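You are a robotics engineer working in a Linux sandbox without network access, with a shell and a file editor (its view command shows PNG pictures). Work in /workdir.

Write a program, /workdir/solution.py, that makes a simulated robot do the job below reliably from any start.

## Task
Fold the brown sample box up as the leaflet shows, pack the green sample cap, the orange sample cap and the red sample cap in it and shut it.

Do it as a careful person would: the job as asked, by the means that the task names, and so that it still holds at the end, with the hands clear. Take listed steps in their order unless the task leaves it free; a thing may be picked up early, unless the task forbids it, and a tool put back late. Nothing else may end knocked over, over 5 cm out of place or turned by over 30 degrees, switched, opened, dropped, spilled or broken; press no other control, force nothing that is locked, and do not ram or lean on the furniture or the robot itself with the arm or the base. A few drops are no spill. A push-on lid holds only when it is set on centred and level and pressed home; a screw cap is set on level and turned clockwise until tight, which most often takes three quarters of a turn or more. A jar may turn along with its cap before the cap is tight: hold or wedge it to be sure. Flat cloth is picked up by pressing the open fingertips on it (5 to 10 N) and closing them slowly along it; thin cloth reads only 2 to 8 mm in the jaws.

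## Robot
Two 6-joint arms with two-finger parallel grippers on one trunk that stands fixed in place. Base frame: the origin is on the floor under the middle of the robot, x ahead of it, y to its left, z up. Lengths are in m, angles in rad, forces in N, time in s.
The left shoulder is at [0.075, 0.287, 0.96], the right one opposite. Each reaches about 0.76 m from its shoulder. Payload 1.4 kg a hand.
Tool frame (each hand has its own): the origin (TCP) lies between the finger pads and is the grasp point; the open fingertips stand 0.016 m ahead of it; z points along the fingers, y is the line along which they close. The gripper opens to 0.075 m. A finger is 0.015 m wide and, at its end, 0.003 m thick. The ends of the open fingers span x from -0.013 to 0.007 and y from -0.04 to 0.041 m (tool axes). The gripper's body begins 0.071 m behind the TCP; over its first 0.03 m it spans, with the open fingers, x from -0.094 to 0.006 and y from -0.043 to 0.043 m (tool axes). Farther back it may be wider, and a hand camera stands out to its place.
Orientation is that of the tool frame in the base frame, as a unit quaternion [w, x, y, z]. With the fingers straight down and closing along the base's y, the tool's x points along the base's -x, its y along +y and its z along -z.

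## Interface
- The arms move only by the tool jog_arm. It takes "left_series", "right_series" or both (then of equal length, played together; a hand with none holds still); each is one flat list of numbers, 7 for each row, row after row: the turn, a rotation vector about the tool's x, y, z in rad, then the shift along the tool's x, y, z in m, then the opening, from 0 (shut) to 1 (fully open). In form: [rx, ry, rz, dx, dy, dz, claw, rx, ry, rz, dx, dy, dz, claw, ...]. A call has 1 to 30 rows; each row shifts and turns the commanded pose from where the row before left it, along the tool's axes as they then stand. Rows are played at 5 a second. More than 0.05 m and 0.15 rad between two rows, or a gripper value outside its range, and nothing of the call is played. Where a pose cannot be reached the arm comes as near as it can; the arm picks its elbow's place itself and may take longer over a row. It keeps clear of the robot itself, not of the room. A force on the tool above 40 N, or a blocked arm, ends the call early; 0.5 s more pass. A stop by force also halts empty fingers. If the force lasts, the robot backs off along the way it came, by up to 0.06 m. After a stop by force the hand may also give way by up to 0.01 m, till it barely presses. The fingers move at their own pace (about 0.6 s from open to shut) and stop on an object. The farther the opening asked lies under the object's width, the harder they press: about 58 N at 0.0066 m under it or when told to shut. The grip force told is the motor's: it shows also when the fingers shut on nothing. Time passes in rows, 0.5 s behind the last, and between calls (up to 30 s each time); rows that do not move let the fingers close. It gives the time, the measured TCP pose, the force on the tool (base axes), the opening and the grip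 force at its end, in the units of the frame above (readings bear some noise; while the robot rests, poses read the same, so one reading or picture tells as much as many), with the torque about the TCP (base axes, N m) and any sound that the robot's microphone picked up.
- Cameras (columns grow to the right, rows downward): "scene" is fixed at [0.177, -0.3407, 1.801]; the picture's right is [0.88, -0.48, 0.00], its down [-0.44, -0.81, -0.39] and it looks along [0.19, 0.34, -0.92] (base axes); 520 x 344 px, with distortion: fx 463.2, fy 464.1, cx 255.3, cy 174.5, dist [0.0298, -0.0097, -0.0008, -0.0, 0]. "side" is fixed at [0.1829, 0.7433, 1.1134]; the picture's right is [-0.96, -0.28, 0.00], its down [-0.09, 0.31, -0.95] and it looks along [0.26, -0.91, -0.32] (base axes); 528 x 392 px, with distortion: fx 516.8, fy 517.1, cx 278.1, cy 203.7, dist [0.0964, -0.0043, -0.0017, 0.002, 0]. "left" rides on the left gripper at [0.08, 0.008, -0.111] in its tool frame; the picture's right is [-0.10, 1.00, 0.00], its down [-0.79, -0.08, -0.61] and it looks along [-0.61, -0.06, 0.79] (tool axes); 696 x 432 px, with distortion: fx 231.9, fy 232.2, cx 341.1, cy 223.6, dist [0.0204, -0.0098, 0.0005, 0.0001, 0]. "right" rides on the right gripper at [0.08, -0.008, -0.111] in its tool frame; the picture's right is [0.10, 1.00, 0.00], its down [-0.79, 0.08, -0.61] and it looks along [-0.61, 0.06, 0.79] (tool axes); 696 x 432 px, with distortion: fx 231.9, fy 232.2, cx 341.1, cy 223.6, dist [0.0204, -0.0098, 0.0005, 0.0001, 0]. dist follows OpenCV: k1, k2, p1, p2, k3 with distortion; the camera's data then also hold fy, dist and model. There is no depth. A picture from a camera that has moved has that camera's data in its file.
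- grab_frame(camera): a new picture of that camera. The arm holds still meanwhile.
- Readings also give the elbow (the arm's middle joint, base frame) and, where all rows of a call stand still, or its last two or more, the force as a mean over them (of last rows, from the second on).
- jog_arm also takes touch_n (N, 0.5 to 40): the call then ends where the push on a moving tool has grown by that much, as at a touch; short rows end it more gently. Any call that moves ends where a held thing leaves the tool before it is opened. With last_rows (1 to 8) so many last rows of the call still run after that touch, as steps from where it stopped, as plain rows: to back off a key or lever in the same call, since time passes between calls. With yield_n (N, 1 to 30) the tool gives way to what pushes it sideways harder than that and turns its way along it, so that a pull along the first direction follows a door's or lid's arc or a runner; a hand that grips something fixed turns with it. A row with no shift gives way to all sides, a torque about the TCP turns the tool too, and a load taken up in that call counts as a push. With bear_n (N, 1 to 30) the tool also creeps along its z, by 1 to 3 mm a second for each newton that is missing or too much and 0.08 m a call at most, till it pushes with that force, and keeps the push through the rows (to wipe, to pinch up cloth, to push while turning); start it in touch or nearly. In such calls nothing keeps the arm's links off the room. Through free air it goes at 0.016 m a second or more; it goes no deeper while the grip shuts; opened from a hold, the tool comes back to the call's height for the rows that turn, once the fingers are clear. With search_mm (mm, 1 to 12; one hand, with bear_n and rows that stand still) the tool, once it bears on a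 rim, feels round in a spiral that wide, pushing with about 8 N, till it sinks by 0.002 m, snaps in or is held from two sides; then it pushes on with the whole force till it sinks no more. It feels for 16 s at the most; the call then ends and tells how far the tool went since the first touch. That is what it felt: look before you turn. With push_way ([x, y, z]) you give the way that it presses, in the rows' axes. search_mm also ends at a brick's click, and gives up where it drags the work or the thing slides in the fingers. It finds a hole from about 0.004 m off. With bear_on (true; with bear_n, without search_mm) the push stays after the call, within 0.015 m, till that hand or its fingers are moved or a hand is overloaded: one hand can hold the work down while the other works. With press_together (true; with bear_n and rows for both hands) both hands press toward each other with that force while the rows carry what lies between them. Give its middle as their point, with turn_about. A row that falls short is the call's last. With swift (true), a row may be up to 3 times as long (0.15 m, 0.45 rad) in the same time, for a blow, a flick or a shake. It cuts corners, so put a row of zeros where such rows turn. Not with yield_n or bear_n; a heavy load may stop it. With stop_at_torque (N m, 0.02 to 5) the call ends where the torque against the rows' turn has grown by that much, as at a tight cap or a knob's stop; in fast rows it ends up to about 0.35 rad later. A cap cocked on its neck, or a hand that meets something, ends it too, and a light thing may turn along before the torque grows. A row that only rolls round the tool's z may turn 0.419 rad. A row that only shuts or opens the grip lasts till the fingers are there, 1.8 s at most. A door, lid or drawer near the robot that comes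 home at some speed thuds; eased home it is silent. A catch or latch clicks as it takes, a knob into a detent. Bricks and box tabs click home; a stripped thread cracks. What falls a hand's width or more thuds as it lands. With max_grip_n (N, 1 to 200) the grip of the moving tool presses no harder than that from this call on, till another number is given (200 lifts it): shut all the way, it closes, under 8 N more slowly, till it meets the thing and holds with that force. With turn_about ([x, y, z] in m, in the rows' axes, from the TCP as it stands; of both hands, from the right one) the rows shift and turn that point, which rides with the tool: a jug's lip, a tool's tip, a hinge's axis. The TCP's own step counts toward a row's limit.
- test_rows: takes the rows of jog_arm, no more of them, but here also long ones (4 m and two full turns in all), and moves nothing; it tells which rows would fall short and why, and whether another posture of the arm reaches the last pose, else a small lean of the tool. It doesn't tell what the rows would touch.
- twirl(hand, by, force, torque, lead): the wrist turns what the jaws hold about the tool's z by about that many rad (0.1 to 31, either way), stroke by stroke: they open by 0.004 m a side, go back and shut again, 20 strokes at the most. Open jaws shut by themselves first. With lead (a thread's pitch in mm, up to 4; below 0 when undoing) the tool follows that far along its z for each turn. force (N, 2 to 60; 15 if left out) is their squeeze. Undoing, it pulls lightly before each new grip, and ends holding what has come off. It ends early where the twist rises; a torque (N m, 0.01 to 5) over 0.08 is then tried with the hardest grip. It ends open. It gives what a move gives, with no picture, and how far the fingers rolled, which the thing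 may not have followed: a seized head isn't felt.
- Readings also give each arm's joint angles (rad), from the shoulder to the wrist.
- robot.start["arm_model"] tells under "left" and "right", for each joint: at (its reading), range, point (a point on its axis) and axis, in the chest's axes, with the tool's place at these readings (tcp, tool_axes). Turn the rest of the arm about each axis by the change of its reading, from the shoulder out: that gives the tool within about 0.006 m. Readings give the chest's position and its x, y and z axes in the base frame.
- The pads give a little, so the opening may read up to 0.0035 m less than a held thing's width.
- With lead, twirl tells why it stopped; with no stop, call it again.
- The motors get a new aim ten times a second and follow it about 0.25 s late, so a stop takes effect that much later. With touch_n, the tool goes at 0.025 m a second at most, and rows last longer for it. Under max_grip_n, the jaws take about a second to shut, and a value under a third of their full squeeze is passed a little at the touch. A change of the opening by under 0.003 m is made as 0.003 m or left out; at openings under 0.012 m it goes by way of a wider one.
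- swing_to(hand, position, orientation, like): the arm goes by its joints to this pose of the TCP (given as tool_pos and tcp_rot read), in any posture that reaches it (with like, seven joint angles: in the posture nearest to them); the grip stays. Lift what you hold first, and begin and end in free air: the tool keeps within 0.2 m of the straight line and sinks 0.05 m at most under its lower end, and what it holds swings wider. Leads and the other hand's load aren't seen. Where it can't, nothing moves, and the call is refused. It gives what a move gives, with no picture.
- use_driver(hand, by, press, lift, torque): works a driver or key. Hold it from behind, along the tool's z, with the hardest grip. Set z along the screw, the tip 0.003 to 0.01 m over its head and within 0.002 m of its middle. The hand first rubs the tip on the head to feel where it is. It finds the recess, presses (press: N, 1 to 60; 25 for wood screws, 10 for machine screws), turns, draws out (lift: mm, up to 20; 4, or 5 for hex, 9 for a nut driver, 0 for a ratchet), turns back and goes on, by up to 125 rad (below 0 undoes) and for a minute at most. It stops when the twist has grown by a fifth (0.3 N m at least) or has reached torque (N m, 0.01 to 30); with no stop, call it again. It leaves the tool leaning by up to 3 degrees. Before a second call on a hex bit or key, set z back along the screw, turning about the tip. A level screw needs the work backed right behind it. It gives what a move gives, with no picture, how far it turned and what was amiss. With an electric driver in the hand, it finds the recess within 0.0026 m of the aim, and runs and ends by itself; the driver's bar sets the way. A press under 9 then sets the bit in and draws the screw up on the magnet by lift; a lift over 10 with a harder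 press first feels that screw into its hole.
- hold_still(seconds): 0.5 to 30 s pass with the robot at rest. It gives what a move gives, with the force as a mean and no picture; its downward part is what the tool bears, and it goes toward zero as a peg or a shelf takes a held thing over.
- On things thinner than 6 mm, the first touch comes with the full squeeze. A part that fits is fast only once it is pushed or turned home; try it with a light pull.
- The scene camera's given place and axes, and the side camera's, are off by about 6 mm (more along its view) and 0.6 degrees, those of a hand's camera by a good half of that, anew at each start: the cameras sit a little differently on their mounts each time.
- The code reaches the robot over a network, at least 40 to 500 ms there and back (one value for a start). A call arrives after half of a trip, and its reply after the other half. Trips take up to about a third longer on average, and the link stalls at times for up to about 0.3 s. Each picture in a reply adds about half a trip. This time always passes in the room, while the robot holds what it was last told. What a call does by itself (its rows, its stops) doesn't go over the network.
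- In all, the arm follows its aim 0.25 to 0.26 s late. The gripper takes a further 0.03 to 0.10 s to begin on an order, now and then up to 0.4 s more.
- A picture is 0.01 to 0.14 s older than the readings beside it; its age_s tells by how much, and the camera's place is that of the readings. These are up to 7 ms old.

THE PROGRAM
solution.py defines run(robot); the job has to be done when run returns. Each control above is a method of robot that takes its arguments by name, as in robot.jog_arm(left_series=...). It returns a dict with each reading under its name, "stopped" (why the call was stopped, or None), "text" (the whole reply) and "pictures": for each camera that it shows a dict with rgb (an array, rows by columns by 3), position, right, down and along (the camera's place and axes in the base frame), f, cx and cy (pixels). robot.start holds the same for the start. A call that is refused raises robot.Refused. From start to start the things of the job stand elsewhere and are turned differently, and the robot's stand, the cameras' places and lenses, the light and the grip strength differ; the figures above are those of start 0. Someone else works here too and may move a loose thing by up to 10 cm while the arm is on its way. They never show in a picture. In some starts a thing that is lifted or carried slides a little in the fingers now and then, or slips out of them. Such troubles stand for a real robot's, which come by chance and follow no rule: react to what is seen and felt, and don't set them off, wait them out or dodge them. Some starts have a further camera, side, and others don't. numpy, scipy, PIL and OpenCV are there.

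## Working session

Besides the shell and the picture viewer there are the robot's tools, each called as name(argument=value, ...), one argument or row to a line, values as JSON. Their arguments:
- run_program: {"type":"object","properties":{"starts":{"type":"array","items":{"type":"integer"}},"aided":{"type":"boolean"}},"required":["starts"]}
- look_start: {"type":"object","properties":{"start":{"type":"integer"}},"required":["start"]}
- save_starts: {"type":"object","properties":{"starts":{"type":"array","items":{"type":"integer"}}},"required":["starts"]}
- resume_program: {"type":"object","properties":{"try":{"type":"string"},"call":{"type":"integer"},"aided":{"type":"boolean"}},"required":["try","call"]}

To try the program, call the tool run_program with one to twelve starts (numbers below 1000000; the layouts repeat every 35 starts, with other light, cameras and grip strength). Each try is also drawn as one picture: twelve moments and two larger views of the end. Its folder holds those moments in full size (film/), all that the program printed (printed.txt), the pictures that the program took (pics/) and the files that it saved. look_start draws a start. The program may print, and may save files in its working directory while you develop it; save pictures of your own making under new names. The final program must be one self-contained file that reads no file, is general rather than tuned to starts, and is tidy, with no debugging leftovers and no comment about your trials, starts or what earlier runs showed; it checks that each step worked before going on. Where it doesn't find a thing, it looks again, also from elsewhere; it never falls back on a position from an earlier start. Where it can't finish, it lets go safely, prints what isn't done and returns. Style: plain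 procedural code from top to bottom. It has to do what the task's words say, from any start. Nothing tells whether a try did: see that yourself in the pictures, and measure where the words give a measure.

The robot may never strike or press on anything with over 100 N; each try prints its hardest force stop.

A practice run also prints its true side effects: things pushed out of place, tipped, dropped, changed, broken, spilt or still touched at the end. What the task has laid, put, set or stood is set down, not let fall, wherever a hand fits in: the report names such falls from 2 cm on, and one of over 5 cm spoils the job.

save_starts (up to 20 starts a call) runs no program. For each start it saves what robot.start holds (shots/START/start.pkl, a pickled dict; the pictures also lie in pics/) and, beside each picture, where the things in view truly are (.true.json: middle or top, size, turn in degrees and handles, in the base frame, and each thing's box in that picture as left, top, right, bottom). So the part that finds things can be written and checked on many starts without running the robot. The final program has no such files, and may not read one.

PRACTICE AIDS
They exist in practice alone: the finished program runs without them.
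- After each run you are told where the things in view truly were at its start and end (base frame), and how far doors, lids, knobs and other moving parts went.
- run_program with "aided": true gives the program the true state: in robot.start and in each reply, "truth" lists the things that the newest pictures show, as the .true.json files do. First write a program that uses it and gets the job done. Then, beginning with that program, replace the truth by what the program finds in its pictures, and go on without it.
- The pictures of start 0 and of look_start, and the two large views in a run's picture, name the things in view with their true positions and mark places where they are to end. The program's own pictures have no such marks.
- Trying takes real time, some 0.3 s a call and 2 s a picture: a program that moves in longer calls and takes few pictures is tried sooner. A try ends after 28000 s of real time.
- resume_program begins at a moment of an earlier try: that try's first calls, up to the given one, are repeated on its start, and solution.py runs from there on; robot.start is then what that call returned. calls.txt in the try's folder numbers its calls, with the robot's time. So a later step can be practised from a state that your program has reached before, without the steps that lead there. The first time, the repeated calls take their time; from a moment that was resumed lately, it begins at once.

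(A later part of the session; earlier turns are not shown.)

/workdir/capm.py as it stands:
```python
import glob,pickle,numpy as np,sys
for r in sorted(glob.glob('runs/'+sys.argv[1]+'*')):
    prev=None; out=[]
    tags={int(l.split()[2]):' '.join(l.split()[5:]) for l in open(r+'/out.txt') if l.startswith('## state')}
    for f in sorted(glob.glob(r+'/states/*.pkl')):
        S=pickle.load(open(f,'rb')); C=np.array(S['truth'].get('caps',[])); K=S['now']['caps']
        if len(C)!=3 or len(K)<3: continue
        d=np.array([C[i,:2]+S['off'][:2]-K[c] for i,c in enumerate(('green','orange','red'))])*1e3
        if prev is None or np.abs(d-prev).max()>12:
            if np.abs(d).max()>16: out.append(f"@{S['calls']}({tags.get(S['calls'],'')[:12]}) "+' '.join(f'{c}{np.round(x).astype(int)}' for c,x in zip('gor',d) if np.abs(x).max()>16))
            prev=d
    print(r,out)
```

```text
truly, at the end (base frame, m): brown sample box middle [0.368, -0.004, 0.741], turned 8.0 degrees; sample cap middle [0.308, -0.025, 0.756], turned -15.0 degrees; brown sample box inside top [0.368, -0.002, 0.743], turned 8.0 degrees; sample cap middle [0.365, 0.023, 0.756], turned 32.0 degrees; sample cap middle [0.424, -0.012, 0.756], turned -85.0 degrees; brown sample box back wall middle [0.359, 0.063, 0.762], turned to 87.1 degrees (shut 90.0, open 0.0); brown sample box left back ear middle [0.282, 0.048, 0.762], turned to 89.3 degrees (shut 90.0, open 0.0); brown sample box left front ear middle [0.302, -0.077, 0.762], turned to 89.5 degrees (shut 90.0, open 0.0); brown sample box wall top middle [0.377, -0.067, 0.783], turned to 89.4 degrees (shut 90.0, open 0.0); brown sample box right back ear middle [0.437, 0.07, 0.762], turned to 89.3 degrees (shut 90.0, open 0.0); brown sample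 box front wall middle [0.377, -0.07, 0.762], turned to 89.3 degrees (shut 90.0, open 0.0); brown sample box inner wall middle [0.376, -0.063, 0.763], turned to 89.6 degrees (shut 90.0, open 0.0); brown sample box lid flap middle [0.376, -0.058, 0.76], turned to 83.5 degrees (shut 90.0, open 0.0); brown sample box lid middle [0.367, 0.003, 0.779], turned to 95.9 degrees (shut 90.0, open 0.0); brown sample box left lid wing middle [0.271, -0.012, 0.764], turned to 89.5 degrees (shut 90.0, open 0.0); brown sample box left side middle [0.267, -0.018, 0.762], turned to 89.8 degrees (shut 90.0, open 0.0)
truly, parts that move: brown sample box right front ear turns from 90 (shut) to 0 (open) degrees: 0 at the start, -31.4 to 145.1 on the way, 89.5 at the end; brown sample box right side turns from 90 (shut) to 0 (open) degrees: 0 at the start, 0 to 149 on the way, 89.8 at the end; brown sample box inner wall turns from 90 (shut) to 0 (open) degrees: 0 at the start, -2.2 to 109.4 on the way, 89.6 at the end; brown sample box wall top turns from 90 (shut) to 0 (open) degrees: -0 at the start, -0.1 to 98.6 on the way, 89.4 at the end; brown sample box front wall turns from 90 (shut) to 0 (open) degrees: -0 at the start, -0.2 to 90.8 on the way, 89.3 at the end; brown sample box right back ear turns from 90 (shut) to 0 (open) degrees: 0 at the start, -32 to 145.2 on the way, 89.3 at the end; brown sample box left front ear turns from 90 (shut) to 0 (open) degrees: 0 at the start, -29.4 to 145.7 on the way, 89.5 at the end; brown sample box left side turns from 90 (shut) to 0 (open) degrees: 0 at the start, -0.1 to 148.6 on the way, 89.8 at the end
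The box is folded, packed and shut.

start 63: the program ran to its end; ended at 1304 s after 611 calls; force stops 0; side effects: none; picture: runs/067_start63/film.png
truly, at the start (base frame, m): brown sample box middle [0.394, 0.107, 0.741], turned -71.0 degrees; sample cap middle [0.423, 0.364, 0.753], turned -21.0 degrees; brown sample box inside top [0.395, 0.108, 0.743], turned -71.0 degrees; sample cap middle [0.312, -0.109, 0.753], turned -19.0 degrees; sample cap middle [0.561, -0.105, 0.753], turned 58.0 degrees; brown sample box left side middle [0.353, 0.222, 0.741], turned to 0.0 degrees (shut 90.0, open 0.0); brown sample box left front ear middle [0.27, 0.193, 0.741], turned to 0.0 degrees (shut 90.0, open 0.0); brown sample box left back ear middle [0.435, 0.251, 0.741], turned to 0.0 degrees (shut 90.0, open 0.0); brown sample box front wall middle [0.311, 0.078, 0.741], turned to -0.0 degrees (shut 90.0, open 0.0); brown sample box right front ear middle [0.35, -0.037, 0.741], turned to 0.0 degrees (shut 90.0, open 0.0); brown sample box wall top middle [0.289, 0.071, 0.741], turned to -0.0 degrees (shut 90.0, open 0.0); brown sample box back wall middle [0.476, 0.136, 0.741], turned to -0.0 degrees (shut 90.0, open 0.0); brown sample box inner wall middle [0.267, 0.063, 0.741], turned to -0.0 degrees (shut 90.0, open 0.0); brown sample box left lid wing middle [0.519, 0.27, 0.741], turned to 0.0 degrees (shut 90.0, open 0.0); brown sample box right side middle [0.434, -0.008, 0.741], turned to 0.0 degrees (shut 90.0, open 0.0); brown sample box lid middle [0.553, 0.163, 0.741], turned to -0.0 degrees (shut 90.0, open 0.0)
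truly, at the end (base frame, m): brown sample box middle [0.373, -0.03, 0.741], turned 6.0 degrees; sample cap middle [0.315, -0.048, 0.756], turned -14.0 degrees; brown sample box inside top [0.373, -0.028, 0.743], turned 6.0 degrees; sample cap middle [0.371, -0.005, 0.756], turned -13.0 degrees; sample cap middle [0.43, -0.035, 0.756], turned 68.0 degrees; brown sample box lid middle [0.372, -0.023, 0.779], turned to 95.9 degrees (shut 90.0, open 0.0); brown sample box back wall middle [0.366, 0.037, 0.762], turned to 87.1 degrees (shut 90.0, open 0.0); brown sample box right back ear middle [0.444, 0.041, 0.762], turned to 89.3 degrees (shut 90.0, open 0.0); brown sample box wall top middle [0.38, -0.093, 0.783], turned to 90.5 degrees (shut 90.0, open 0.0); brown sample box left back ear middle [0.289, 0.025, 0.762], turned to 89.3 degrees (shut 90.0, open 0.0); brown sample box right lid wing middle [0.469, -0.015, 0.764], turned to 89.3 degrees (shut 90.0, open 0.0); brown sample box inner wall middle [0.379, -0.089, 0.762], turned to 88.6 degrees (shut 90.0, open 0.0); brown sample box front wall middle [0.38, -0.096, 0.762], turned to 89.3 degrees (shut 90.0, open 0.0); brown sample box lid flap middle [0.379, -0.085, 0.76], turned to 83.5 degrees (shut 90.0, open 0.0); brown sample box right side middle [0.474, -0.02, 0.762], turned to 89.8 degrees (shut 90.0, open 0.0); brown sample box left lid wing middle [0.276, -0.035, 0.764], turned to 89.2 degrees (shut 90.0, open 0.0)
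truly, parts that move: brown sample box left side turns from 90 (shut) to 0 (open) degrees: 0 at the start, 0 to 149 on the way, 90.4 at the end; brown sample box left front ear turns from 90 (shut) to 0 (open) degrees: 0 at the start, -31.4 to 146.3 on the way, 89.5 at the end; brown sample box left back ear turns from 90 (shut) to 0 (open) degrees: 0 at the start, -32.1 to 145.4 on the way, 89.3 at the end; brown sample box front wall turns from 90 (shut) to 0 (open) degrees: -0 at the start, -0.1 to 90.7 on the way, 89.3 at the end; brown sample box right front ear turns from 90 (shut) to 0 (open) degrees: 0 at the start, -33.7 to 147.4 on the way, 89.5 at the end; brown sample box wall top turns from 90 (shut) to 0 (open) degrees: -0 at the start, -0 to 98.6 on the way, 90.5 at the end; brown sample box back wall turns from 90 (shut) to 0 (open) degrees: -0 at the start, -0.4 to 90.7 on the way, 87.1 at the end; brown sample box inner wall turns from 90 (shut) to 0 (open) degrees: -0 at the start, -3.1 to 107.8 on the way, 88.6 at the end
shut the lid: a move was cut short (None)
Stopped: a move was cut short (None). Not done: shutting the lid.
```

```bash
cd /workdir; cut() { command cut "$@"; }; f=runs/067_start55/out.txt; n=$(grep -n "step the back" $f | cut -d: -f1); grep places $f; tail -n +$((n-2)) $f | sed 's/LFE[0-9]* //;s/RFE[0-9]* //;s/LBE[0-9]* //;s/RBE[0-9]* //' | cut -c1-150; python3 capm.py 067
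```

```text
places {'pivot': [0.426, -0.025], 'right side': [0.41, 0.035, 194.0], 'left side': [0.41, -0.035, 166.0], 'front': [0.42, -0.05, 98.0], 'lid': [0.406, -0.05, 98.0], 'right wing': [0.406, 0.01, 225.0], 'left wing': [0.406, -0.02, 135.0], 'flap': [0.406, 0.0, 86.0]} edges [ 0.276  0.772 -0.484] caps {'green': array([0.4891, 0.2057]), 'orange': array([ 0.5952, -0.2552]), 'red': array([ 0.4315, -0.3007])}
SURVEY 0.420 -0.051 98.6 LS89 RS90 RFE87(90) FW88 WT84(90) IW91 box[-2 2 -0.5]
## state 361 t669 real1330 survey
## state 361 t669 real1330 step the back wall
MOVE CAP green [0.3586 0.4118] -> [ 0.252 -0.108]
come:3           t673 l[472 1 92] e[6 10 3] w75 F[-0 0 2] r[-265 187 171] e[-1 -4 1] w0 F[-0 -3 0] IW89 box[-2 2 -0.5]
carry_cap:3      t675 l[476 -5 82] e[9 4 3] w75 F[0 -0 2] IW89 box[-2 2 -0.5]
  cap green 1 [0.3592 0.415 ] [-6.8  3. ]
carry_cap:8      t676 l[475 -5 38] e[5 5 3] w75 F[-0 -0 2] IW89 box[-2 2 -0.5]
carry_cap:9      t678 l[472 -18 37] e[2 -8 2] w75 F[0 4 1] IW89 box[-2 2 -0.5]
carry_cap:10     t679 l[468 -11 10] e[-1 -2 1] w75 F[0 -0 2] IW89 box[-2 2 -0.5]
carry_cap:13     t682 l[467 -11 9] e[-2 -1 -0] w57 F[0 0 2] IW89 box[-2 2 -0.5]
carry_cap:15     t690 l[-26 182 51] e[5 8 -3] w57 F[7 2 -0] IW89 box[-2 2 -0.5]
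carry_cap:17     t691 l[-36 176 54] e[-5 1 1] w57 F[-1 -0 -2] IW89 box[-2 2 -0.5]
carry_cap:18     t694 l[-34 176 12] e[-3 1 1] w57 F[-0 -0 1] IW89 box[-2 2 -0.5]
  !! 695.5 ['heard: thud']
carry_cap:23     t696 l[-40 172 92] e[-8 -2 1] w66 F[-1 -1 -2] IW89 box[-2 2 -0.5]
## state 373 t696 real1375 cap
MOVE CAP green [ 0.2512 -0.1107] -> [ 0.26  -0.188]
come:3           t699 r[-32 183 86] e[2 7 -3] w75 F[-0 1 2] l[369 97 181] e[-0 1 11] w66 F[-0 -2 1] IW89 box[-2 2 -0.5]
carry_cap:3      t701 r[-30 180 76] e[4 4 -3] w75 F[-1 -0 2] IW89 box[-2 2 -0.5]
  cap green 1 None 
PRINT green cap: it isn't where it was
back_off:11      t702 l[368 100 181] e[-2 4 0] w75 F[2 2 -1] IW89 box[-2 2 -0.5]
leave:2          t703 l[362 92 226] e[-6 -4 5] w75 F[1 -1 -2] IW89 box[-2 2 -0.5]
back_off:11      t704 r[-30 180 75] e[0 -0 -0] w75 F[0 -1 -0] IW89 box[-2 2 -0.5]
leave:2          t706 r[-29 177 116] e[2 -3 1] w75 F[1 0 -1] IW89 box[-2 2 -0.5]
rise:5           t706 r[-31 181 128] e[-0 1 -2] w75 F[1 1 -2] IW89 box[-2 2 -0.5]
locate:6         t710 l[354 78 173] e[-2 1 3] w75 F[1 -0 2] r[-218 171 161] e[-1 6 -9] w75 F[1 4 -1] IW89 box[-2 2 -0.5]
  cap green 3 None 
locate:6         t712 l[173 35 171] e[-5 1 1] w75 F[3 4 -1] r[-56 79 164] e[3 10 -6] w75 F[-2 5 -1] IW89 box[-2 2 -0.5]
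  cap green 3 None 
locate:6         t716 l[495 128 182] e[-0 1 12] w75 F[0 -3 1] r[-336 254 169] e[-0 1 -1] w75 F[-2 -3 1] IW89 box[-2 2 -0.5]
  cap green 3 None 
PRINT Stopped: the green cap isn't to be seen. Not done: the back wall, the wings and the flap, packing the caps, shutting the lid.
back_off:11      t717 l[493 131 182] e[-3 2 0] w75 F[1 -1 -2] IW89 box[-2 2 -0.5]
leave:2          t719 l[491 124 229] e[-2 -5 7] w75 F[1 0 -2] IW89 box[-2 2 -0.5]
back_off:11      t720 r[-335 256 167] e[-0 1 -1] w75 F[-1 -1 1] IW89 box[-2 2 -0.5]
leave:2          t721 r[-335 254 202] e[-0 -1 -6] w75 F[-1 1 -2] IW89 box[-2 2 -0.5]
## state 397 t721 real1429 end
runs/067_start36 ['@353(cap) r[11 17]']
runs/067_start38 []
runs/067_start46 []
runs/067_start47 []
runs/067_start49 ['@566(end) r[ -29 -541]']
runs/067_start51 []
runs/067_start55 ['@373(cap) g[34 17]']
runs/067_start63 []
runs/067_start67 []
runs/067_start72 []
runs/067_start77 []
runs/067_start78 []
```

```bash
cd /workdir; f=runs/067_start49/out.txt; n=$(grep -n "step the back" $f | cut -d: -f1); grep places $f; tail -n +$((n-2)) $f | sed 's/LFE[0-9]* //;s/RFE[0-9]* //;s/LBE[0-9]* //;s/RBE[0-9]* //;s/WT[0-9]* //;s/IW[0-9]* //' | cut -c1-130 | head -75
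```

```text
places {'pivot': [0.33, -0.025], 'right side': [0.41, 0.035, 194.0], 'left side': [0.41, -0.035, 166.0], 'front': [0.35, -0.05, 98.0], 'lid': [0.365, -0.14, 98.0], 'right wing': [0.38, 0.01, 225.0], 'left wing': [0.365, -0.114, 135.0], 'flap': [0.375, -0.04, 86.0]} edges [ 0.16   0.636 -0.44 ] caps {'green': array([0.4547, 0.1134]), 'orange': array([ 0.2785, -0.2903]), 'red': array([ 0.4676, -0.3592])}
SURVEY 0.354 -0.049 97.2 LS89 RS91 LFE87(90) FW89 WT88(91) IW-0(88) box[-1 0 -0.4]
## state 393 t894 real1652 survey
## state 393 t894 real1652 step the back wall
MOVE CAP green [0.2389 0.4614] -> [ 0.252 -0.184]
come:3           t900 l[520 60 98] e[-1 10 9] w75 F[-0 1 2] r[-275 120 171] e[3 0 1] w0 F[1 -0 -2] RS89 box[-1 0 -0.4]
carry_cap:3      t902 l[523 56 87] e[2 6 8] w75 F[0 -1 2] RS89 box[-1 0 -0.4]
  cap green 1 [0.2401 0.4609] [3.4 1.6]
carry_cap:8      t904 l[525 54 43] e[5 5 8] w75 F[1 0 2] RS89 box[-1 0 -0.4]
carry_cap:9      t906 l[527 43 38] e[7 -6 3] w75 F[-1 3 1] RS89 box[-1 0 -0.4]
carry_cap:10     t908 l[520 50 8] e[-1 1 -1] w75 F[0 -1 2] RS89 box[-1 0 -0.4]
carry_cap:13     t911 l[520 50 7] e[-0 1 -2] w57 F[-1 0 2] RS89 box[-1 0 -0.4]
carry_cap:15     t920 l[-116 125 54] e[5 7 -9] w57 F[7 2 1] RS89 box[-129 0 40.2]
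carry_cap:17     t922 l[-125 119 59] e[-4 2 -4] w57 F[-7 -2 -0] RS89 box[-130 -1 40.7]
carry_cap:18     t925 l[-125 120 42] e[-4 2 31] w57 F[-0 -1 13] RS89 box[-130 -1 40.8]
PRINT green cap: it doesn't get down to its place
back_off:9       t927 l[-127 119 43] e[-2 -1 32] w57 F[1 -2 14] RS89 box[-130 -1 40.9]
back_off:11      t928 l[-120 126 6] e[6 5 -5] w75 F[0 -1 5] RS89 box[-131 -1 40.7]
leave:2          t930 l[-126 123 57] e[-2 3 6] w75 F[0 -0 -2] RS89 box[-131 -1 40.7]
rise:5           t932 l[-129 120 101] e[-5 -0 1] w75 F[0 -0 -1] RS89 box[-131 -1 40.7]
locate:6         t936 l[347 20 180] e[3 -1 10] w75 F[-1 -3 1] r[-227 95 169] e[4 2 -1] w75 F[-1 4 -1] RS89 box[-130 -1 40.8]
  cap green 3 [ 0.2488 -0.1773] [0.  8.4]
come:3           t941 r[-114 122 94] e[-0 2 5] w75 F[-0 -3 0] l[357 36 179] e[-0 -4 9] w75 F[-2 -3 1] RS89 box[-131 -1 40.7]
carry_cap:3      t943 r[-112 121 78] e[2 1 -1] w75 F[-0 -0 2] RS89 box[-131 -1 40.7]
  cap green 1 [ 0.2498 -0.191 ] [ 1.  -5.3]
carry_cap:8      t946 r[-126 122 35] e[1 1 -0] w75 F[1 0 2] RS89 box[-131 -1 40.7]
carry_cap:9      t948 r[-127 119 38] e[1 -1 3] w75 F[1 -3 -1] RS89 box[-131 -1 40.7]
carry_cap:10     t950 r[-129 119 10] e[-1 -2 1] w75 F[1 -0 2] RS89 box[-131 0 40.9]
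carry_cap:13     t954 r[-128 119 8] e[-0 -1 -1] w55 F[0 0 2] RS89 box[-135 5 41.0]
carry_cap:15     t959 r[-121 120 62] e[-0 2 -1] w55 F[0 3 -0] RS89 box[-136 6 41.2]
carry_cap:17     t960 r[-120 112 68] e[1 -6 5] w55 F[1 -2 -1] RS89 box[-136 6 41.1]
carry_cap:18     t963 r[-119 116 12] e[2 -2 1] w55 F[-1 -0 2] RS89 box[-136 6 41.2]
carry_cap:23     t966 r[-119 108 91] e[2 -9 0] w65 F[1 1 -1] RS89 box[-136 6 41.0]
## state 423 t966 real1773 cap
MOVE CAP green [ 0.2535 -0.1821] -> [ 0.272 -0.296]
come:3           t967 r[-118 116 89] e[2 0 -0] w74 F[-1 2 0] l[358 37 178] e[1 -3 8] w75 F[-0 -3 0] RS89 box[-136 6 41.0]
carry_cap:3      t969 r[-119 119 80] e[0 3 1] w74 F[-0 0 1] RS89 box[-136 6 41.0]
  cap green 1 [ 0.2588 -0.1706] [2.1 0.1]
carry_cap:8      t972 r[-109 111 36] e[-0 1 1] w74 F[-1 -0 2] RS89 box[-136 6 41.0]
carry_cap:9      t974 r[-110 112 33] e[-2 3 -2] w74 F[-1 2 1] RS89 box[-136 6 41.0]
carry_cap:10     t976 r[-106 114 16] e[2 5 7] w74 F[1 0 13] RS89 box[-136 6 41.0]
PRINT green cap: the fingers don't get down beside it
back_off:11      t977 l[358 40 179] e[0 3 1] w75 F[2 3 -2] RS89 box[-136 6 41.0]
leave:2          t979 l[353 36 223] e[-4 -3 5] w75 F[1 -0 -2] RS89 box[-136 6 41.0]
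back_off:11      t980 r[-106 115 16] e[-0 1 -1] w74 F[2 0 2] RS89 box[-136 6 41.0]
leave:2          t982 r[-105 99 60] e[1 -14 3] w74 F[2 1 -2] RS89 box[-136 6 41.1]
rise:5           t984 r[-106 103 133] e[1 -10 3] w74 F[0 0 -1] RS89 box[-136 6 41.1]
locate:6         t987 l[343 20 172] e[-1 -1 2] w75 F[1 0 2] r[-234 94 169] e[-3 0 -1] w74 F[1 4 -1] RS89 box[-136 6 41.1]
  cap green 3 [ 0.2584 -0.1616] [0.6 8.1]
come:3           t992 r[-99 111 87] e[1 2 -2] w74 F[-0 -0 1] l[356 35 178] e[-1 -5 8] w75 F[-2 -4 2] RS89 box[-136 6 41.2]
carry_cap:3      t994 r[-96 107 78] e[3 -1 -1] w74 F[-0 -0 2] RS89 box[-136 6 41.2]
  cap green 1 [ 0.2597 -0.1655] [2.  4.2]
carry_cap:8      t996 r[-104 109 35] e[0 1 0] w74 F[1 0 1] RS89 box[-136 6 41.2]
carry_cap:10     t999 r[-103 108 8] e[0 0 -1] w74 F[-0 -1 2] RS89 box[-136 6 41.2]
carry_cap:13     t1004 r[-105 109 6] e[-1 1 -3] w28 F[0 -0 2] RS89 box[-136 7 41.1]
PRINT green cap: the right hand isn't holding the cap, or holds card with it
back_off:11      t1005 l[355 40 179] e[-2 5 1] w75 F[0 0 -1] RS89 box[-136 7 41.1]
leave:2          t1007 l[351 37 223] e[-6 0 5] w75 F[0 0 -1] RS89 box[-136 7 41.1]
back_off:11      t1008 r[-106 110 6] e[-1 1 -0] w48 F[1 -2 -1] RS89 box[-136 7 41.2]
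leave:2          t1010 r[-98 98 46] e[6 -11 -1] w48 F[-0 0 -1] RS89 box[-136 7 41.1]
rise:5           t1012 r[-100 100 131] e[5 -9 1] w48 F[1 -0 -2] RS89 box[-136 7 41.1]
locate:6         t1015 l[344 20 174] e[-0 -1 4] w75 F[1 -1 2] r[-231 92 170] e[-0 -1 -0] w75 F[0 0 -2] RS89 box[-136 7 41.1]
  cap green 3 None 
locate:6         t1020 l[167 -21 169] e[0 7 -1] w75 F[3 4 -1] r[-67 5 171] e[4 2 1] w75 F[-1 5 -2] RS89 box[-136 7 41.1]
  cap green 3 [ 0.2807 -0.1555] [ -3.  -17.8]
come:3           t1025 r[-97 88 89] e[-0 2 0] w75 F[2 -3 -0] l[353 36 178] e[-4 -4 8] w75 F[-1 -3 0] RS89 box[-136 7 41.1]
carry_cap:3      t1027 r[-98 83 77] e[-2 -3 -2] w75 F[1 0 2] RS89 box[-136 7 41.1]
  cap green 1 [ 0.2844 -0.1421] [ 0.7 -4.4]
carry_cap:8      t1030 r[-82 81 34] e[1 0 -1] w75 F[-1 -1 1] RS89 box[-136 7 41.1]
carry_cap:9      t1032 r[-83 80 35] e[1 -1 0] w75 F[1 -2 -1] RS89 box[-136 7 41.1]
carry_cap:10     t1034 r[-82 79 12] e[2 -1 3] w75 F[-0 -0 2] RS89 box[-136 7 41.1]
carry_cap:13     t1040 r[-84 81 9] e[-0 1 0] w0 F[-0 0 2] RS89 box[-136 7 41.0]
PRINT green cap: the right hand isn't holding the cap, or holds card with it
back_off:11      t1042 l[352 40 178] e[-3 4 1] w75 F[1 2 -2] RS89 box[-136 7 41.0]
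leave:2          t1044 l[349 34 221] e[-5 -3 4] w75 F[1 1 -1] RS89 box[-136 7 41.0]
back_off:11      t1045 r[-83 82 9] e[1 0 -0] w20 F[0 -1 -1] RS89 box[-136 7 41.0]
```

```bash
cd /workdir; ls; wc -l src/*.py; cat b.sh sv.sh
```

```text
b.sh
cal.py
cal2.py
cal3.py
callat.sh
capm.py
col.py
col2.py
d2.py
d2.sh
design.py
dry.py
dry2.py
exp
fit0.py
flap.py
flap2.py
geo.py
kfit.py
kfit2.py
kin.py
last.sh
ld.py
lg.py
lib0.py
lib1.py
lib2.py
lib3.py
maps.pkl
maps.py
mk.sh
mont.py
out.txt
pics
poses.pkl
probe.pkl
runs
s2.sh
scan.py
shots
show.sh
solution.py
src
start0
sv.sh
t.py
t2.py
v
vis.py
wing.py
wing2.py
  342 src/a_arms.py
  273 src/b_sight.py
  170 src/c_setup.py
  304 src/d_moves.py
  117 src/dbg.py
  162 src/e_caps.py
  367 src/f_steps.py
   22 src/z_run.py
 1757 total
#!/bin/bash
cd /workdir; cat src/[a-z]_*.py src/dbg.py "$@" > solution.py; python3 -m pyflakes solution.py 2>/dev/null | head; python3 -c "compile(open('solution.py').read(),'s','exec')"
#!/bin/bash
# compact summary of a run's out.txt: only the changed angles per survey
python3 - "$@" <<'PY'
import sys,re,glob
for f in sys.argv[1:]:
    f=glob.glob(f'/workdir/runs/{f}/out.txt')[0]; print('==',f.split('/')[-2]); prev=set(); line=''; acts=[]; call=0
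    for l in open(f):
        l=l.rstrip(); w=l.split()
        if not w: continue
        if l.startswith('SURVEY'):
            body=l.split(' box[')[0].split()[4:]; cur=set(body); err=re.search(r'box\[(.*?)\]',l); e=[float(x) for x in err.group(1).split()] if err else [0]
            ch=[b for b in body if b not in prev and not any(re.match(r'([A-Za-z]+)(-?\d+)',b).group(1)==re.match(r'([A-Za-z]+)(-?\d+)',p).group(1) and abs(int(re.match(r'([A-Za-z]+)(-?\d+)',b).group(2))-int(re.match(r'([A-Za-z]+)(-?\d+)',p).group(2)))<3 and ('(' in b)==('(' in p) for p in prev)]
            a=acts[-1] if acts else '-'; acts=[]
            pose=f"{float(w[1])*1e3:.0f},{float(w[2])*1e3:.0f},{float(w[3]):.0f}"
            pend=f" | {a}:"+(' '.join(ch) if ch or a not in('drag','carry') else '')+(' '+pose if a in('drag','carry') else '')+(f' ERR{e}' if max(map(abs,e))>4.5 else ''); prev=cur; line+=pend
        elif l.startswith('## state'):
            if 'survey' in l: line+=f'@{w[2]}'
            elif 'cap' != w[-1]: print(line); line=f'{" ".join(w[2:4]+w[5:])}'
        elif l.startswith(('PRINT','Traceback')) or l.startswith('  !!') : line+=' <'+l.strip()[:130].replace('PRINT ','')+'>'
        elif l.startswith('MOVE CAP'): line+=' cap:'+w[2]
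        elif ':' in w[0] and w[0].split(':')[0] in('drag_stroke','carry_stroke','pinch','fold','fold_ear','fold_on_lid','raise_front','roll_front','lift_lid','raise_lid','close_lid','carry_cap'): acts.append(w[0].split(':')[0].replace('_stroke',''))
    print(line)
PY
```

```bash
cd /workdir; cat src/a_arms.py
```

```text
"""Folds a die-cut mailer box, packs three caps in it and shuts it, with two arms.

The flat blank first serves as a calibration target for both arms. Each crease is then started by a pinch, folded
well past its place to beat the spring of the card, and measured in the hand cameras against a jointed model.
The base frame is in metres. The box frame is in millimetres: u from the front wall to the lid, v to the left of
that, z up from the table. Angles of tools and creases are in degrees, joint angles in radians.
"""
import re
from contextlib import suppress
from itertools import cycle, product
from types import SimpleNamespace

import cv2
import numpy as np
from scipy.ndimage import (binary_fill_holes, distance_transform_edt, gaussian_filter1d, map_coordinates,
                           uniform_filter1d)
from scipy.optimize import least_squares
from scipy.spatial.transform import Rotation

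HANDS = ("left", "right")
SIDE = {"left": 1, "right": -1}
OTHER = {"left": "right", "right": "left"}
TABLE = 0.74
UP = np.array([0.0, 0.0, 1.0])
FINGERS_DOWN = np.diag([-1.0, 1.0, -1.0])
WRIST_TO_TOOL = np.array([[0.0, 0, 1], [0, 1, 0], [-1, 0, 0]])
TOOL_OFFSET = np.array([0.044, 0, 0.1663])
JOINT_LOW = np.array([-2.58, -1.535, 0.27, -1.535, 0.035, -2.059])
JOINT_HIGH = np.array([3.01, 2.059, 3.054, 1.535, 3.106, 2.059])
JOINT_STIFFNESS = np.array([80, 80, 80, 10, 10, 10.0])
JOINT_FRICTION = np.radians([0.4, 1.1, 0.85, 1.0, 0.75, 0.8])
JOINT_PLAY = np.radians([0.14, 0.09, 0.08, 0.16, 0.14, 0.25])
JOINT_SAG = np.radians([0, 0, 0, 0.7, 0.7, 0.3])
FULL_GRIP = 200
# The robot keeps these balls (x, y, z in the tool frame, radius) off its shoulders and the block under its trunk.
# The first two ride on the fingers.
GUARD_BALLS = np.array([(-15, 0, -47, 49), (-15, 0, -47, 49), (-69, 0, -87, 61), (85, 0, -124, 33),
                        (-44, 0, -166, 45)]) / 1000
TRUNK = np.array([0.144, 0.414, 0.85])
LEAFLET_TOP = TABLE + 0.27

NOW = SimpleNamespace(robot=None, reply=None, sounds="", box=None, free=None, leaflets=None, caps={}, places={})
ARM = {hand: SimpleNamespace() for hand in HANDS}


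class Trouble(Exception):
    """A move was stopped or can't be made, or a check failed."""


# ---------------------------------------------------------------- geometry

def rot(vector):
    return cv2.Rodrigues(np.asarray(vector, float))[0]


def rotvec(matrix):
    return cv2.Rodrigues(matrix)[0].ravel()


def about(axis, degrees):
    return rot(np.asarray(axis, float) * np.radians(degrees))


def norm(vector):
    return float(np.linalg.norm(vector))


def sin(degrees):
    return np.sin(np.radians(degrees))


def cos(degrees):
    return np.cos(np.radians(degrees))


def wrap(degrees):
    return (degrees + 180) % 360 - 180


def facing(yaw, pitch=0.0, roll=0.0):
    """Fingers down and the camera looking toward yaw; pitch tips the fingers that way, roll to the left of it."""
    return about(UP, yaw) @ about((1, 0, 0), roll) @ about((0, -1, 0), pitch) @ FINGERS_DOWN


def fingertip(x=1.0, y=0.0):
    """A point in the plane of the fingertips, from millimetres along the tool's x and y."""
    return np.array([x, y, 16.0]) / 1000


# ---------------------------------------------------------------- arm model

def shoulder(hand):
    return np.array([0.06, 0.3 * SIDE[hand], 0.96])


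def chain(hand, q):
    """The nominal tool place and axes, and the place and axis of each joint."""
    s = SIDE[hand]
    links = (((0, 0, -s), 0, (0.02, 0, 0)), ((0, 1, 0), 0, (0, 0, 0.264)), ((0, 1, 0), np.pi / 2, (0.245, 0, 0.06)),
             ((0, 1, 0), 0, (0.074, 0, 0)), ((0, 0, s), np.pi / 2, (0, 0, 0)), ((-s, 0, 0), 0, (0, 0, 0)))
    place, turn, origins, axes = shoulder(hand), np.eye(3), [], []
    for angle, (axis, zero, link) in zip(q, links):
        origins.append(place)
        axes.append(turn @ axis)
        turn = turn @ rot(np.multiply(axis, angle - zero))
        place = place + turn @ link
    turn = turn @ WRIST_TO_TOOL
    return place + turn @ TOOL_OFFSET, turn, np.array(origins), np.array(axes)


def jacobian(hand, q, point):
    place, turn, origins, axes = chain(hand, q)
    return np.cross(axes, place + turn @ point - origins).T


def inverse(hand, place, turn):
    """The nominal joint angles for a tool pose."""
    s = SIDE[hand]
    wrist = place - turn @ TOOL_OFFSET - shoulder(hand)
    swing = np.arctan2(wrist[1], wrist[0])
    local = rot(-swing * UP) @ turn @ WRIST_TO_TOOL.T
    dip = np.arctan2(-local[2, 0], local[0, 0])
    out, up = np.hypot(*wrist[:2]) - 0.02 - 0.074 * np.cos(dip), wrist[2] + 0.074 * np.sin(dip)
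    upper, fore = 0.264, np.hypot(0.245, 0.06)
    stretch = (out ** 2 + up ** 2 - upper ** 2 - fore ** 2) / (2 * upper * fore)
    if abs(stretch) > 1:
        raise Trouble(f"the {hand} arm can't reach {np.round(place, 3)}")
    bend = np.arccos(stretch)
    lift = np.arctan2(out, up) - np.arctan2(fore * np.sin(bend), upper + fore * np.cos(bend))
    elbow = bend + np.arctan2(0.06, 0.245)
    return np.array([-s * swing, lift, elbow, dip - lift - elbow + np.pi / 2,
                     np.pi / 2 + s * np.arcsin(np.clip(local[1, 0], -1, 1)),
                     -s * np.arctan2(-local[1, 2], local[1, 1])])


def sag(hand, q):
    """How far the wrist joints give under the gripper's weight."""
    return JOINT_SAG * jacobian(hand, q, (-0.035, 0, -0.1))[2] * -8.8


def true_pose(hand, q, error):
    """The tool pose for joint readings q. error holds six joint offsets, then the shoulder's shift and tilt."""
    q = q + error[:6]
    place, turn = chain(hand, q + sag(hand, q))[:2]
    tilt = rot((*error[9:11], 0))
    return shoulder(hand) + error[6:9] + tilt @ (place - shoulder(hand)), tilt @ turn


def solve(hand, at, turn, point, spare=0.03):
    """The joint readings at which a point of the tool truly lies at the given place."""
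    error = ARM[hand].error
    tilt = rot((*error[9:11], 0)).T
    q = inverse(hand, shoulder(hand) + tilt @ (at - turn @ point - shoulder(hand) - error[6:9]), tilt @ turn)
    q = q - sag(hand, q) - error[:6]
    if np.any(q < JOINT_LOW + spare) or np.any(q > JOINT_HIGH - spare):
        raise Trouble(f"a joint of the {hand} arm is at its limit for {np.round(at, 3)}")
    return q


def clearance(hand, at, turn, point=fingertip(), opening=0):
    """How far the arm keeps off the robot and the leaflets; far below zero for a joint near its limit."""
    try:
        q = solve(hand, at, turn, point, spare=0.1)
    except Trouble:
        return -1
    place, axes, origins, _ = chain(hand, q)
    balls = place + GUARD_BALLS[:, :3] @ axes.T + np.outer((1, -1, 0, 0, 0), axes[:, 1]) * opening / 2000
    to_trunk = np.linalg.norm(np.maximum(np.abs(balls) - TRUNK, 0), axis=1)
    to_shoulder = np.linalg.norm(np.maximum(np.abs(balls - shoulder(hand)) - 0.048 * UP, 0), axis=1) - 0.04
    wrist = np.array([0.3 * origins[2] + 0.7 * origins[3], origins[3], origins[4]])
    to_leaflets = np.maximum(sample(NOW.leaflets, cell(wrist)), wrist[:, 2] - LEAFLET_TOP) - 0.045
    return min((np.minimum(to_trunk, to_shoulder) - GUARD_BALLS[:, 3]).min(), to_leaflets.min()) if q[2] > 0.62 else -1


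def can_reach(hand, at, turn, opening=0):
    return clearance(hand, at, turn, opening=opening) > 0.011


def less_play(hand, q):
    """Joint readings, less the play on the side that each motor pulls to."""
    return q - JOINT_PLAY * np.clip((ARM[hand].command_q - q) / (JOINT_FRICTION - JOINT_PLAY), -1, 1)


def joints(hand):
    return less_play(hand, np.delete(NOW.reply[hand + "_joint angles"], 2))


def where(hand):
    """The true place of the tool point in use, and the tool's axes."""
    place, turn = true_pose(hand, joints(hand), ARM[hand].error)
    return place + turn @ ARM[hand].aim["point"], turn


def gap(hand):
    return NOW.reply[hand + "_gripper_width"] * 1000


# ---------------------------------------------------------------- moving

def rebase(hand):
    """Takes the measured pose as the command, as the robot does at the start and after a stop."""
    arm = ARM[hand]
    w, x, y, z = NOW.reply[hand + "_tcp_rot"]
    arm.command = np.array(NOW.reply[hand + "_tool_pos"]), Rotation.from_quat([x, y, z, w]).as_matrix()
    arm.command_q = np.delete(NOW.reply[hand + "_joint angles"], 2)


def aim_here(hand):
    arm = ARM[hand]
    arm.q, arm.heading = joints(hand), np.zeros(6)
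    at, turn = where(hand)
    arm.aim.update(at=at, turn=turn, push=np.zeros(3))


def to(at=None, turn=None, gap=None, push=None, point=None):
    """A waypoint: the place of a tool point, the tool's axes, the opening in mm and the force to push with."""
    given = dict(at=at, turn=turn, gap=gap, push=push, point=point)
    return {key: value for key, value in given.items() if value is not None}


def use(hand, point):
    """Steers another point of the tool from now on."""
    aim = ARM[hand].aim
    aim.update(at=aim["at"] + aim["turn"] @ (point - aim["point"]), point=point)


def target(hand, q, aim):
    """The joint command that leads q by the friction and by what it takes to push as aimed."""
    arm = ARM[hand]
    arm.heading = np.clip(arm.heading + (q - arm.q) / np.radians(0.15), -1, 1)
    arm.q = q
    lead = np.where(arm.heading > 0, *arm.friction) * arm.heading
    lead = lead + jacobian(hand, q, aim["point"]).T @ aim["push"] / JOINT_STIFFNESS
    return np.clip(q + lead, JOINT_LOW + 0.02, JOINT_HIGH - 0.02), aim["gap"]


def row(hand, q, opening):
    arm = ARM[hand]
    (place, turn), (new_place, new_turn) = arm.command, chain(hand, q)[:2]
    shift, twist = turn.T @ (new_place - place), rotvec(turn.T @ new_turn)
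    share = 1 / max(1, norm(shift) / 0.049, norm(twist) / 0.148)
    arm.command, arm.command_q = (place + turn @ shift * share, turn @ rot(twist * share)), q
    return [float(value) for value in (*twist * share, *shift * share, np.clip(opening / 75, 0, 1))]


def play(targets, **options):
    """Plays joint commands for one or both hands. Springy card can look like a lost load: that stop is passed."""
    NOW.sounds = ""
    for _ in range(20):
        count = len(next(iter(targets.values())))
        if not count:
            return
        idle = {hand: [(arm.command_q, arm.aim["gap"])] * count for hand, arm in ARM.items()}
        series = {hand + "_series": [value for step in steps[:30] for value in row(hand, *step)]
                  for hand, steps in targets.items()}
        NOW.reply = NOW.robot.jog_arm(**series, **options)
        text = NOW.reply["text"]
        NOW.sounds += " ".join(re.findall("heard.*", text))
        if not NOW.reply["stopped"] and "out of reach" not in text:
            targets = {hand: steps[30:] for hand, steps in targets.items()}
            continue
        for hand in HANDS:
            rebase(hand)
        stop = re.search(r"stopped in row (\d+)", text)
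        if not stop or "left the tool" not in text:
            break
        done = min(int(stop.group(1)), count) - 1
        targets = {hand: steps[done:done + 1] + steps[done:] for hand, steps in {**idle, **targets}.items()}
    for hand in HANDS:
        aim_here(hand)
    raise Trouble(f"a move was cut short ({NOW.reply['stopped']})")


def blend(start, end, share):
    mixed = {key: start[key] + (end[key] - start[key]) * share for key in ("at", "push", "point")}
    return dict(mixed, gap=end["gap"], turn=start["turn"] @ rot(rotvec(start["turn"].T @ end["turn"]) * share))


def move(ways, step=0.025, turn_step=0.11, push_step=5, hold=1, **options):
    """Moves one or both hands along straight lines through their waypoints, then holds for some rows."""
    aims = {hand: [ARM[hand].aim] for hand in ways}
    for leg in zip(*ways.values()):
        ends = {hand: (aims[hand][-1], {**aims[hand][-1], **way}) for hand, way in zip(ways, leg)}
        count = max(max(1, norm(b["at"] - a["at"]) / step, norm(b["point"] - a["point"]) / step,
                        norm(rotvec(a["turn"].T @ b["turn"])) / turn_step, norm(b["push"] - a["push"]) / push_step)
                    for a, b in ends.values())
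        count = int(np.ceil(count - 1e-6))
        for hand in ways:
            aims[hand] += [blend(*ends[hand], (i + 1) / count) for i in range(count)]
    aims = {hand: steps[1:] + steps[-1:] * hold for hand, steps in aims.items()}
    poses = {hand: [solve(hand, aim["at"], aim["turn"], aim["point"]) for aim in aims[hand]] for hand in ways}
    for hand in ways:
        ARM[hand].aim = aims[hand][-1]
    play({hand: [target(hand, *pair) for pair in zip(poses[hand], aims[hand])] for hand in ways}, **options)


def go(hand, *ways, **options):
    move({hand: ways}, **options)


def travel(ways, hold=0, **options):
    """Moves one or both hands by their joints through free air."""
    aims = {hand: {**ARM[hand].aim, "push": np.zeros(3), "point": fingertip(), **way} for hand, way in ways.items()}
    ends = {hand: (ARM[hand].q, solve(hand, aim["at"], aim["turn"], aim["point"])) for hand, aim in aims.items()}
    count = 1
    for hand in ways:
        poses = [chain(hand, q) for q in np.linspace(*ends[hand], 11)]
        for a, b in zip(poses, poses[1:]):
            count = max(count, 10 * norm(b[0] - a[0]) / 0.04, 10 * norm(rotvec(a[1].T @ b[1])) / 0.125)
        ARM[hand].aim = aims[hand]
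    shares = np.minimum(1, np.arange(1, np.ceil(count) + 1 + hold) / np.ceil(count))
    play({hand: [target(hand, a + (b - a) * share, aims[hand]) for share in shares]
          for hand, (a, b) in ends.items()}, **options)


def settle(hand, tries=2):
    """Learns each joint's friction from where it came to rest, and closes in on the aim."""
    arm = ARM[hand]
    for left in range(tries, -1, -1):
        arm.q = joints(hand)
        lag = (arm.command_q - arm.q) * arm.heading
        for j in np.flatnonzero(np.abs(arm.heading) > 0.99):
            arm.friction[int(arm.heading[j] < 0), j] = np.clip(lag[j], 0.2 * JOINT_FRICTION[j], 2.4 * JOINT_FRICTION[j])
        if not left or norm(where(hand)[0] - arm.aim["at"]) < 0.0012:
            return
        go(hand, to(), hold=2)


def servo(ways, most, **options):
    """Follows waypoints against a load, each hand pushing harder (up to most newtons) for what it falls short."""
    for leg in zip(*ways.values()):
        move({hand: [way] for hand, way in zip(ways, leg)}, **options)
        for hand in ways:
            aim = ARM[hand].aim
            levers = jacobian(hand, joints(hand), aim["point"])
            push = aim["push"] + 0.6 * np.linalg.solve(levers / JOINT_STIFFNESS @ levers.T, aim["at"] - where(hand)[0])
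            aim["push"] = push * most / max(most, norm(push))


def wait(seconds):
    NOW.reply = NOW.robot.hold_still(seconds=seconds)
```

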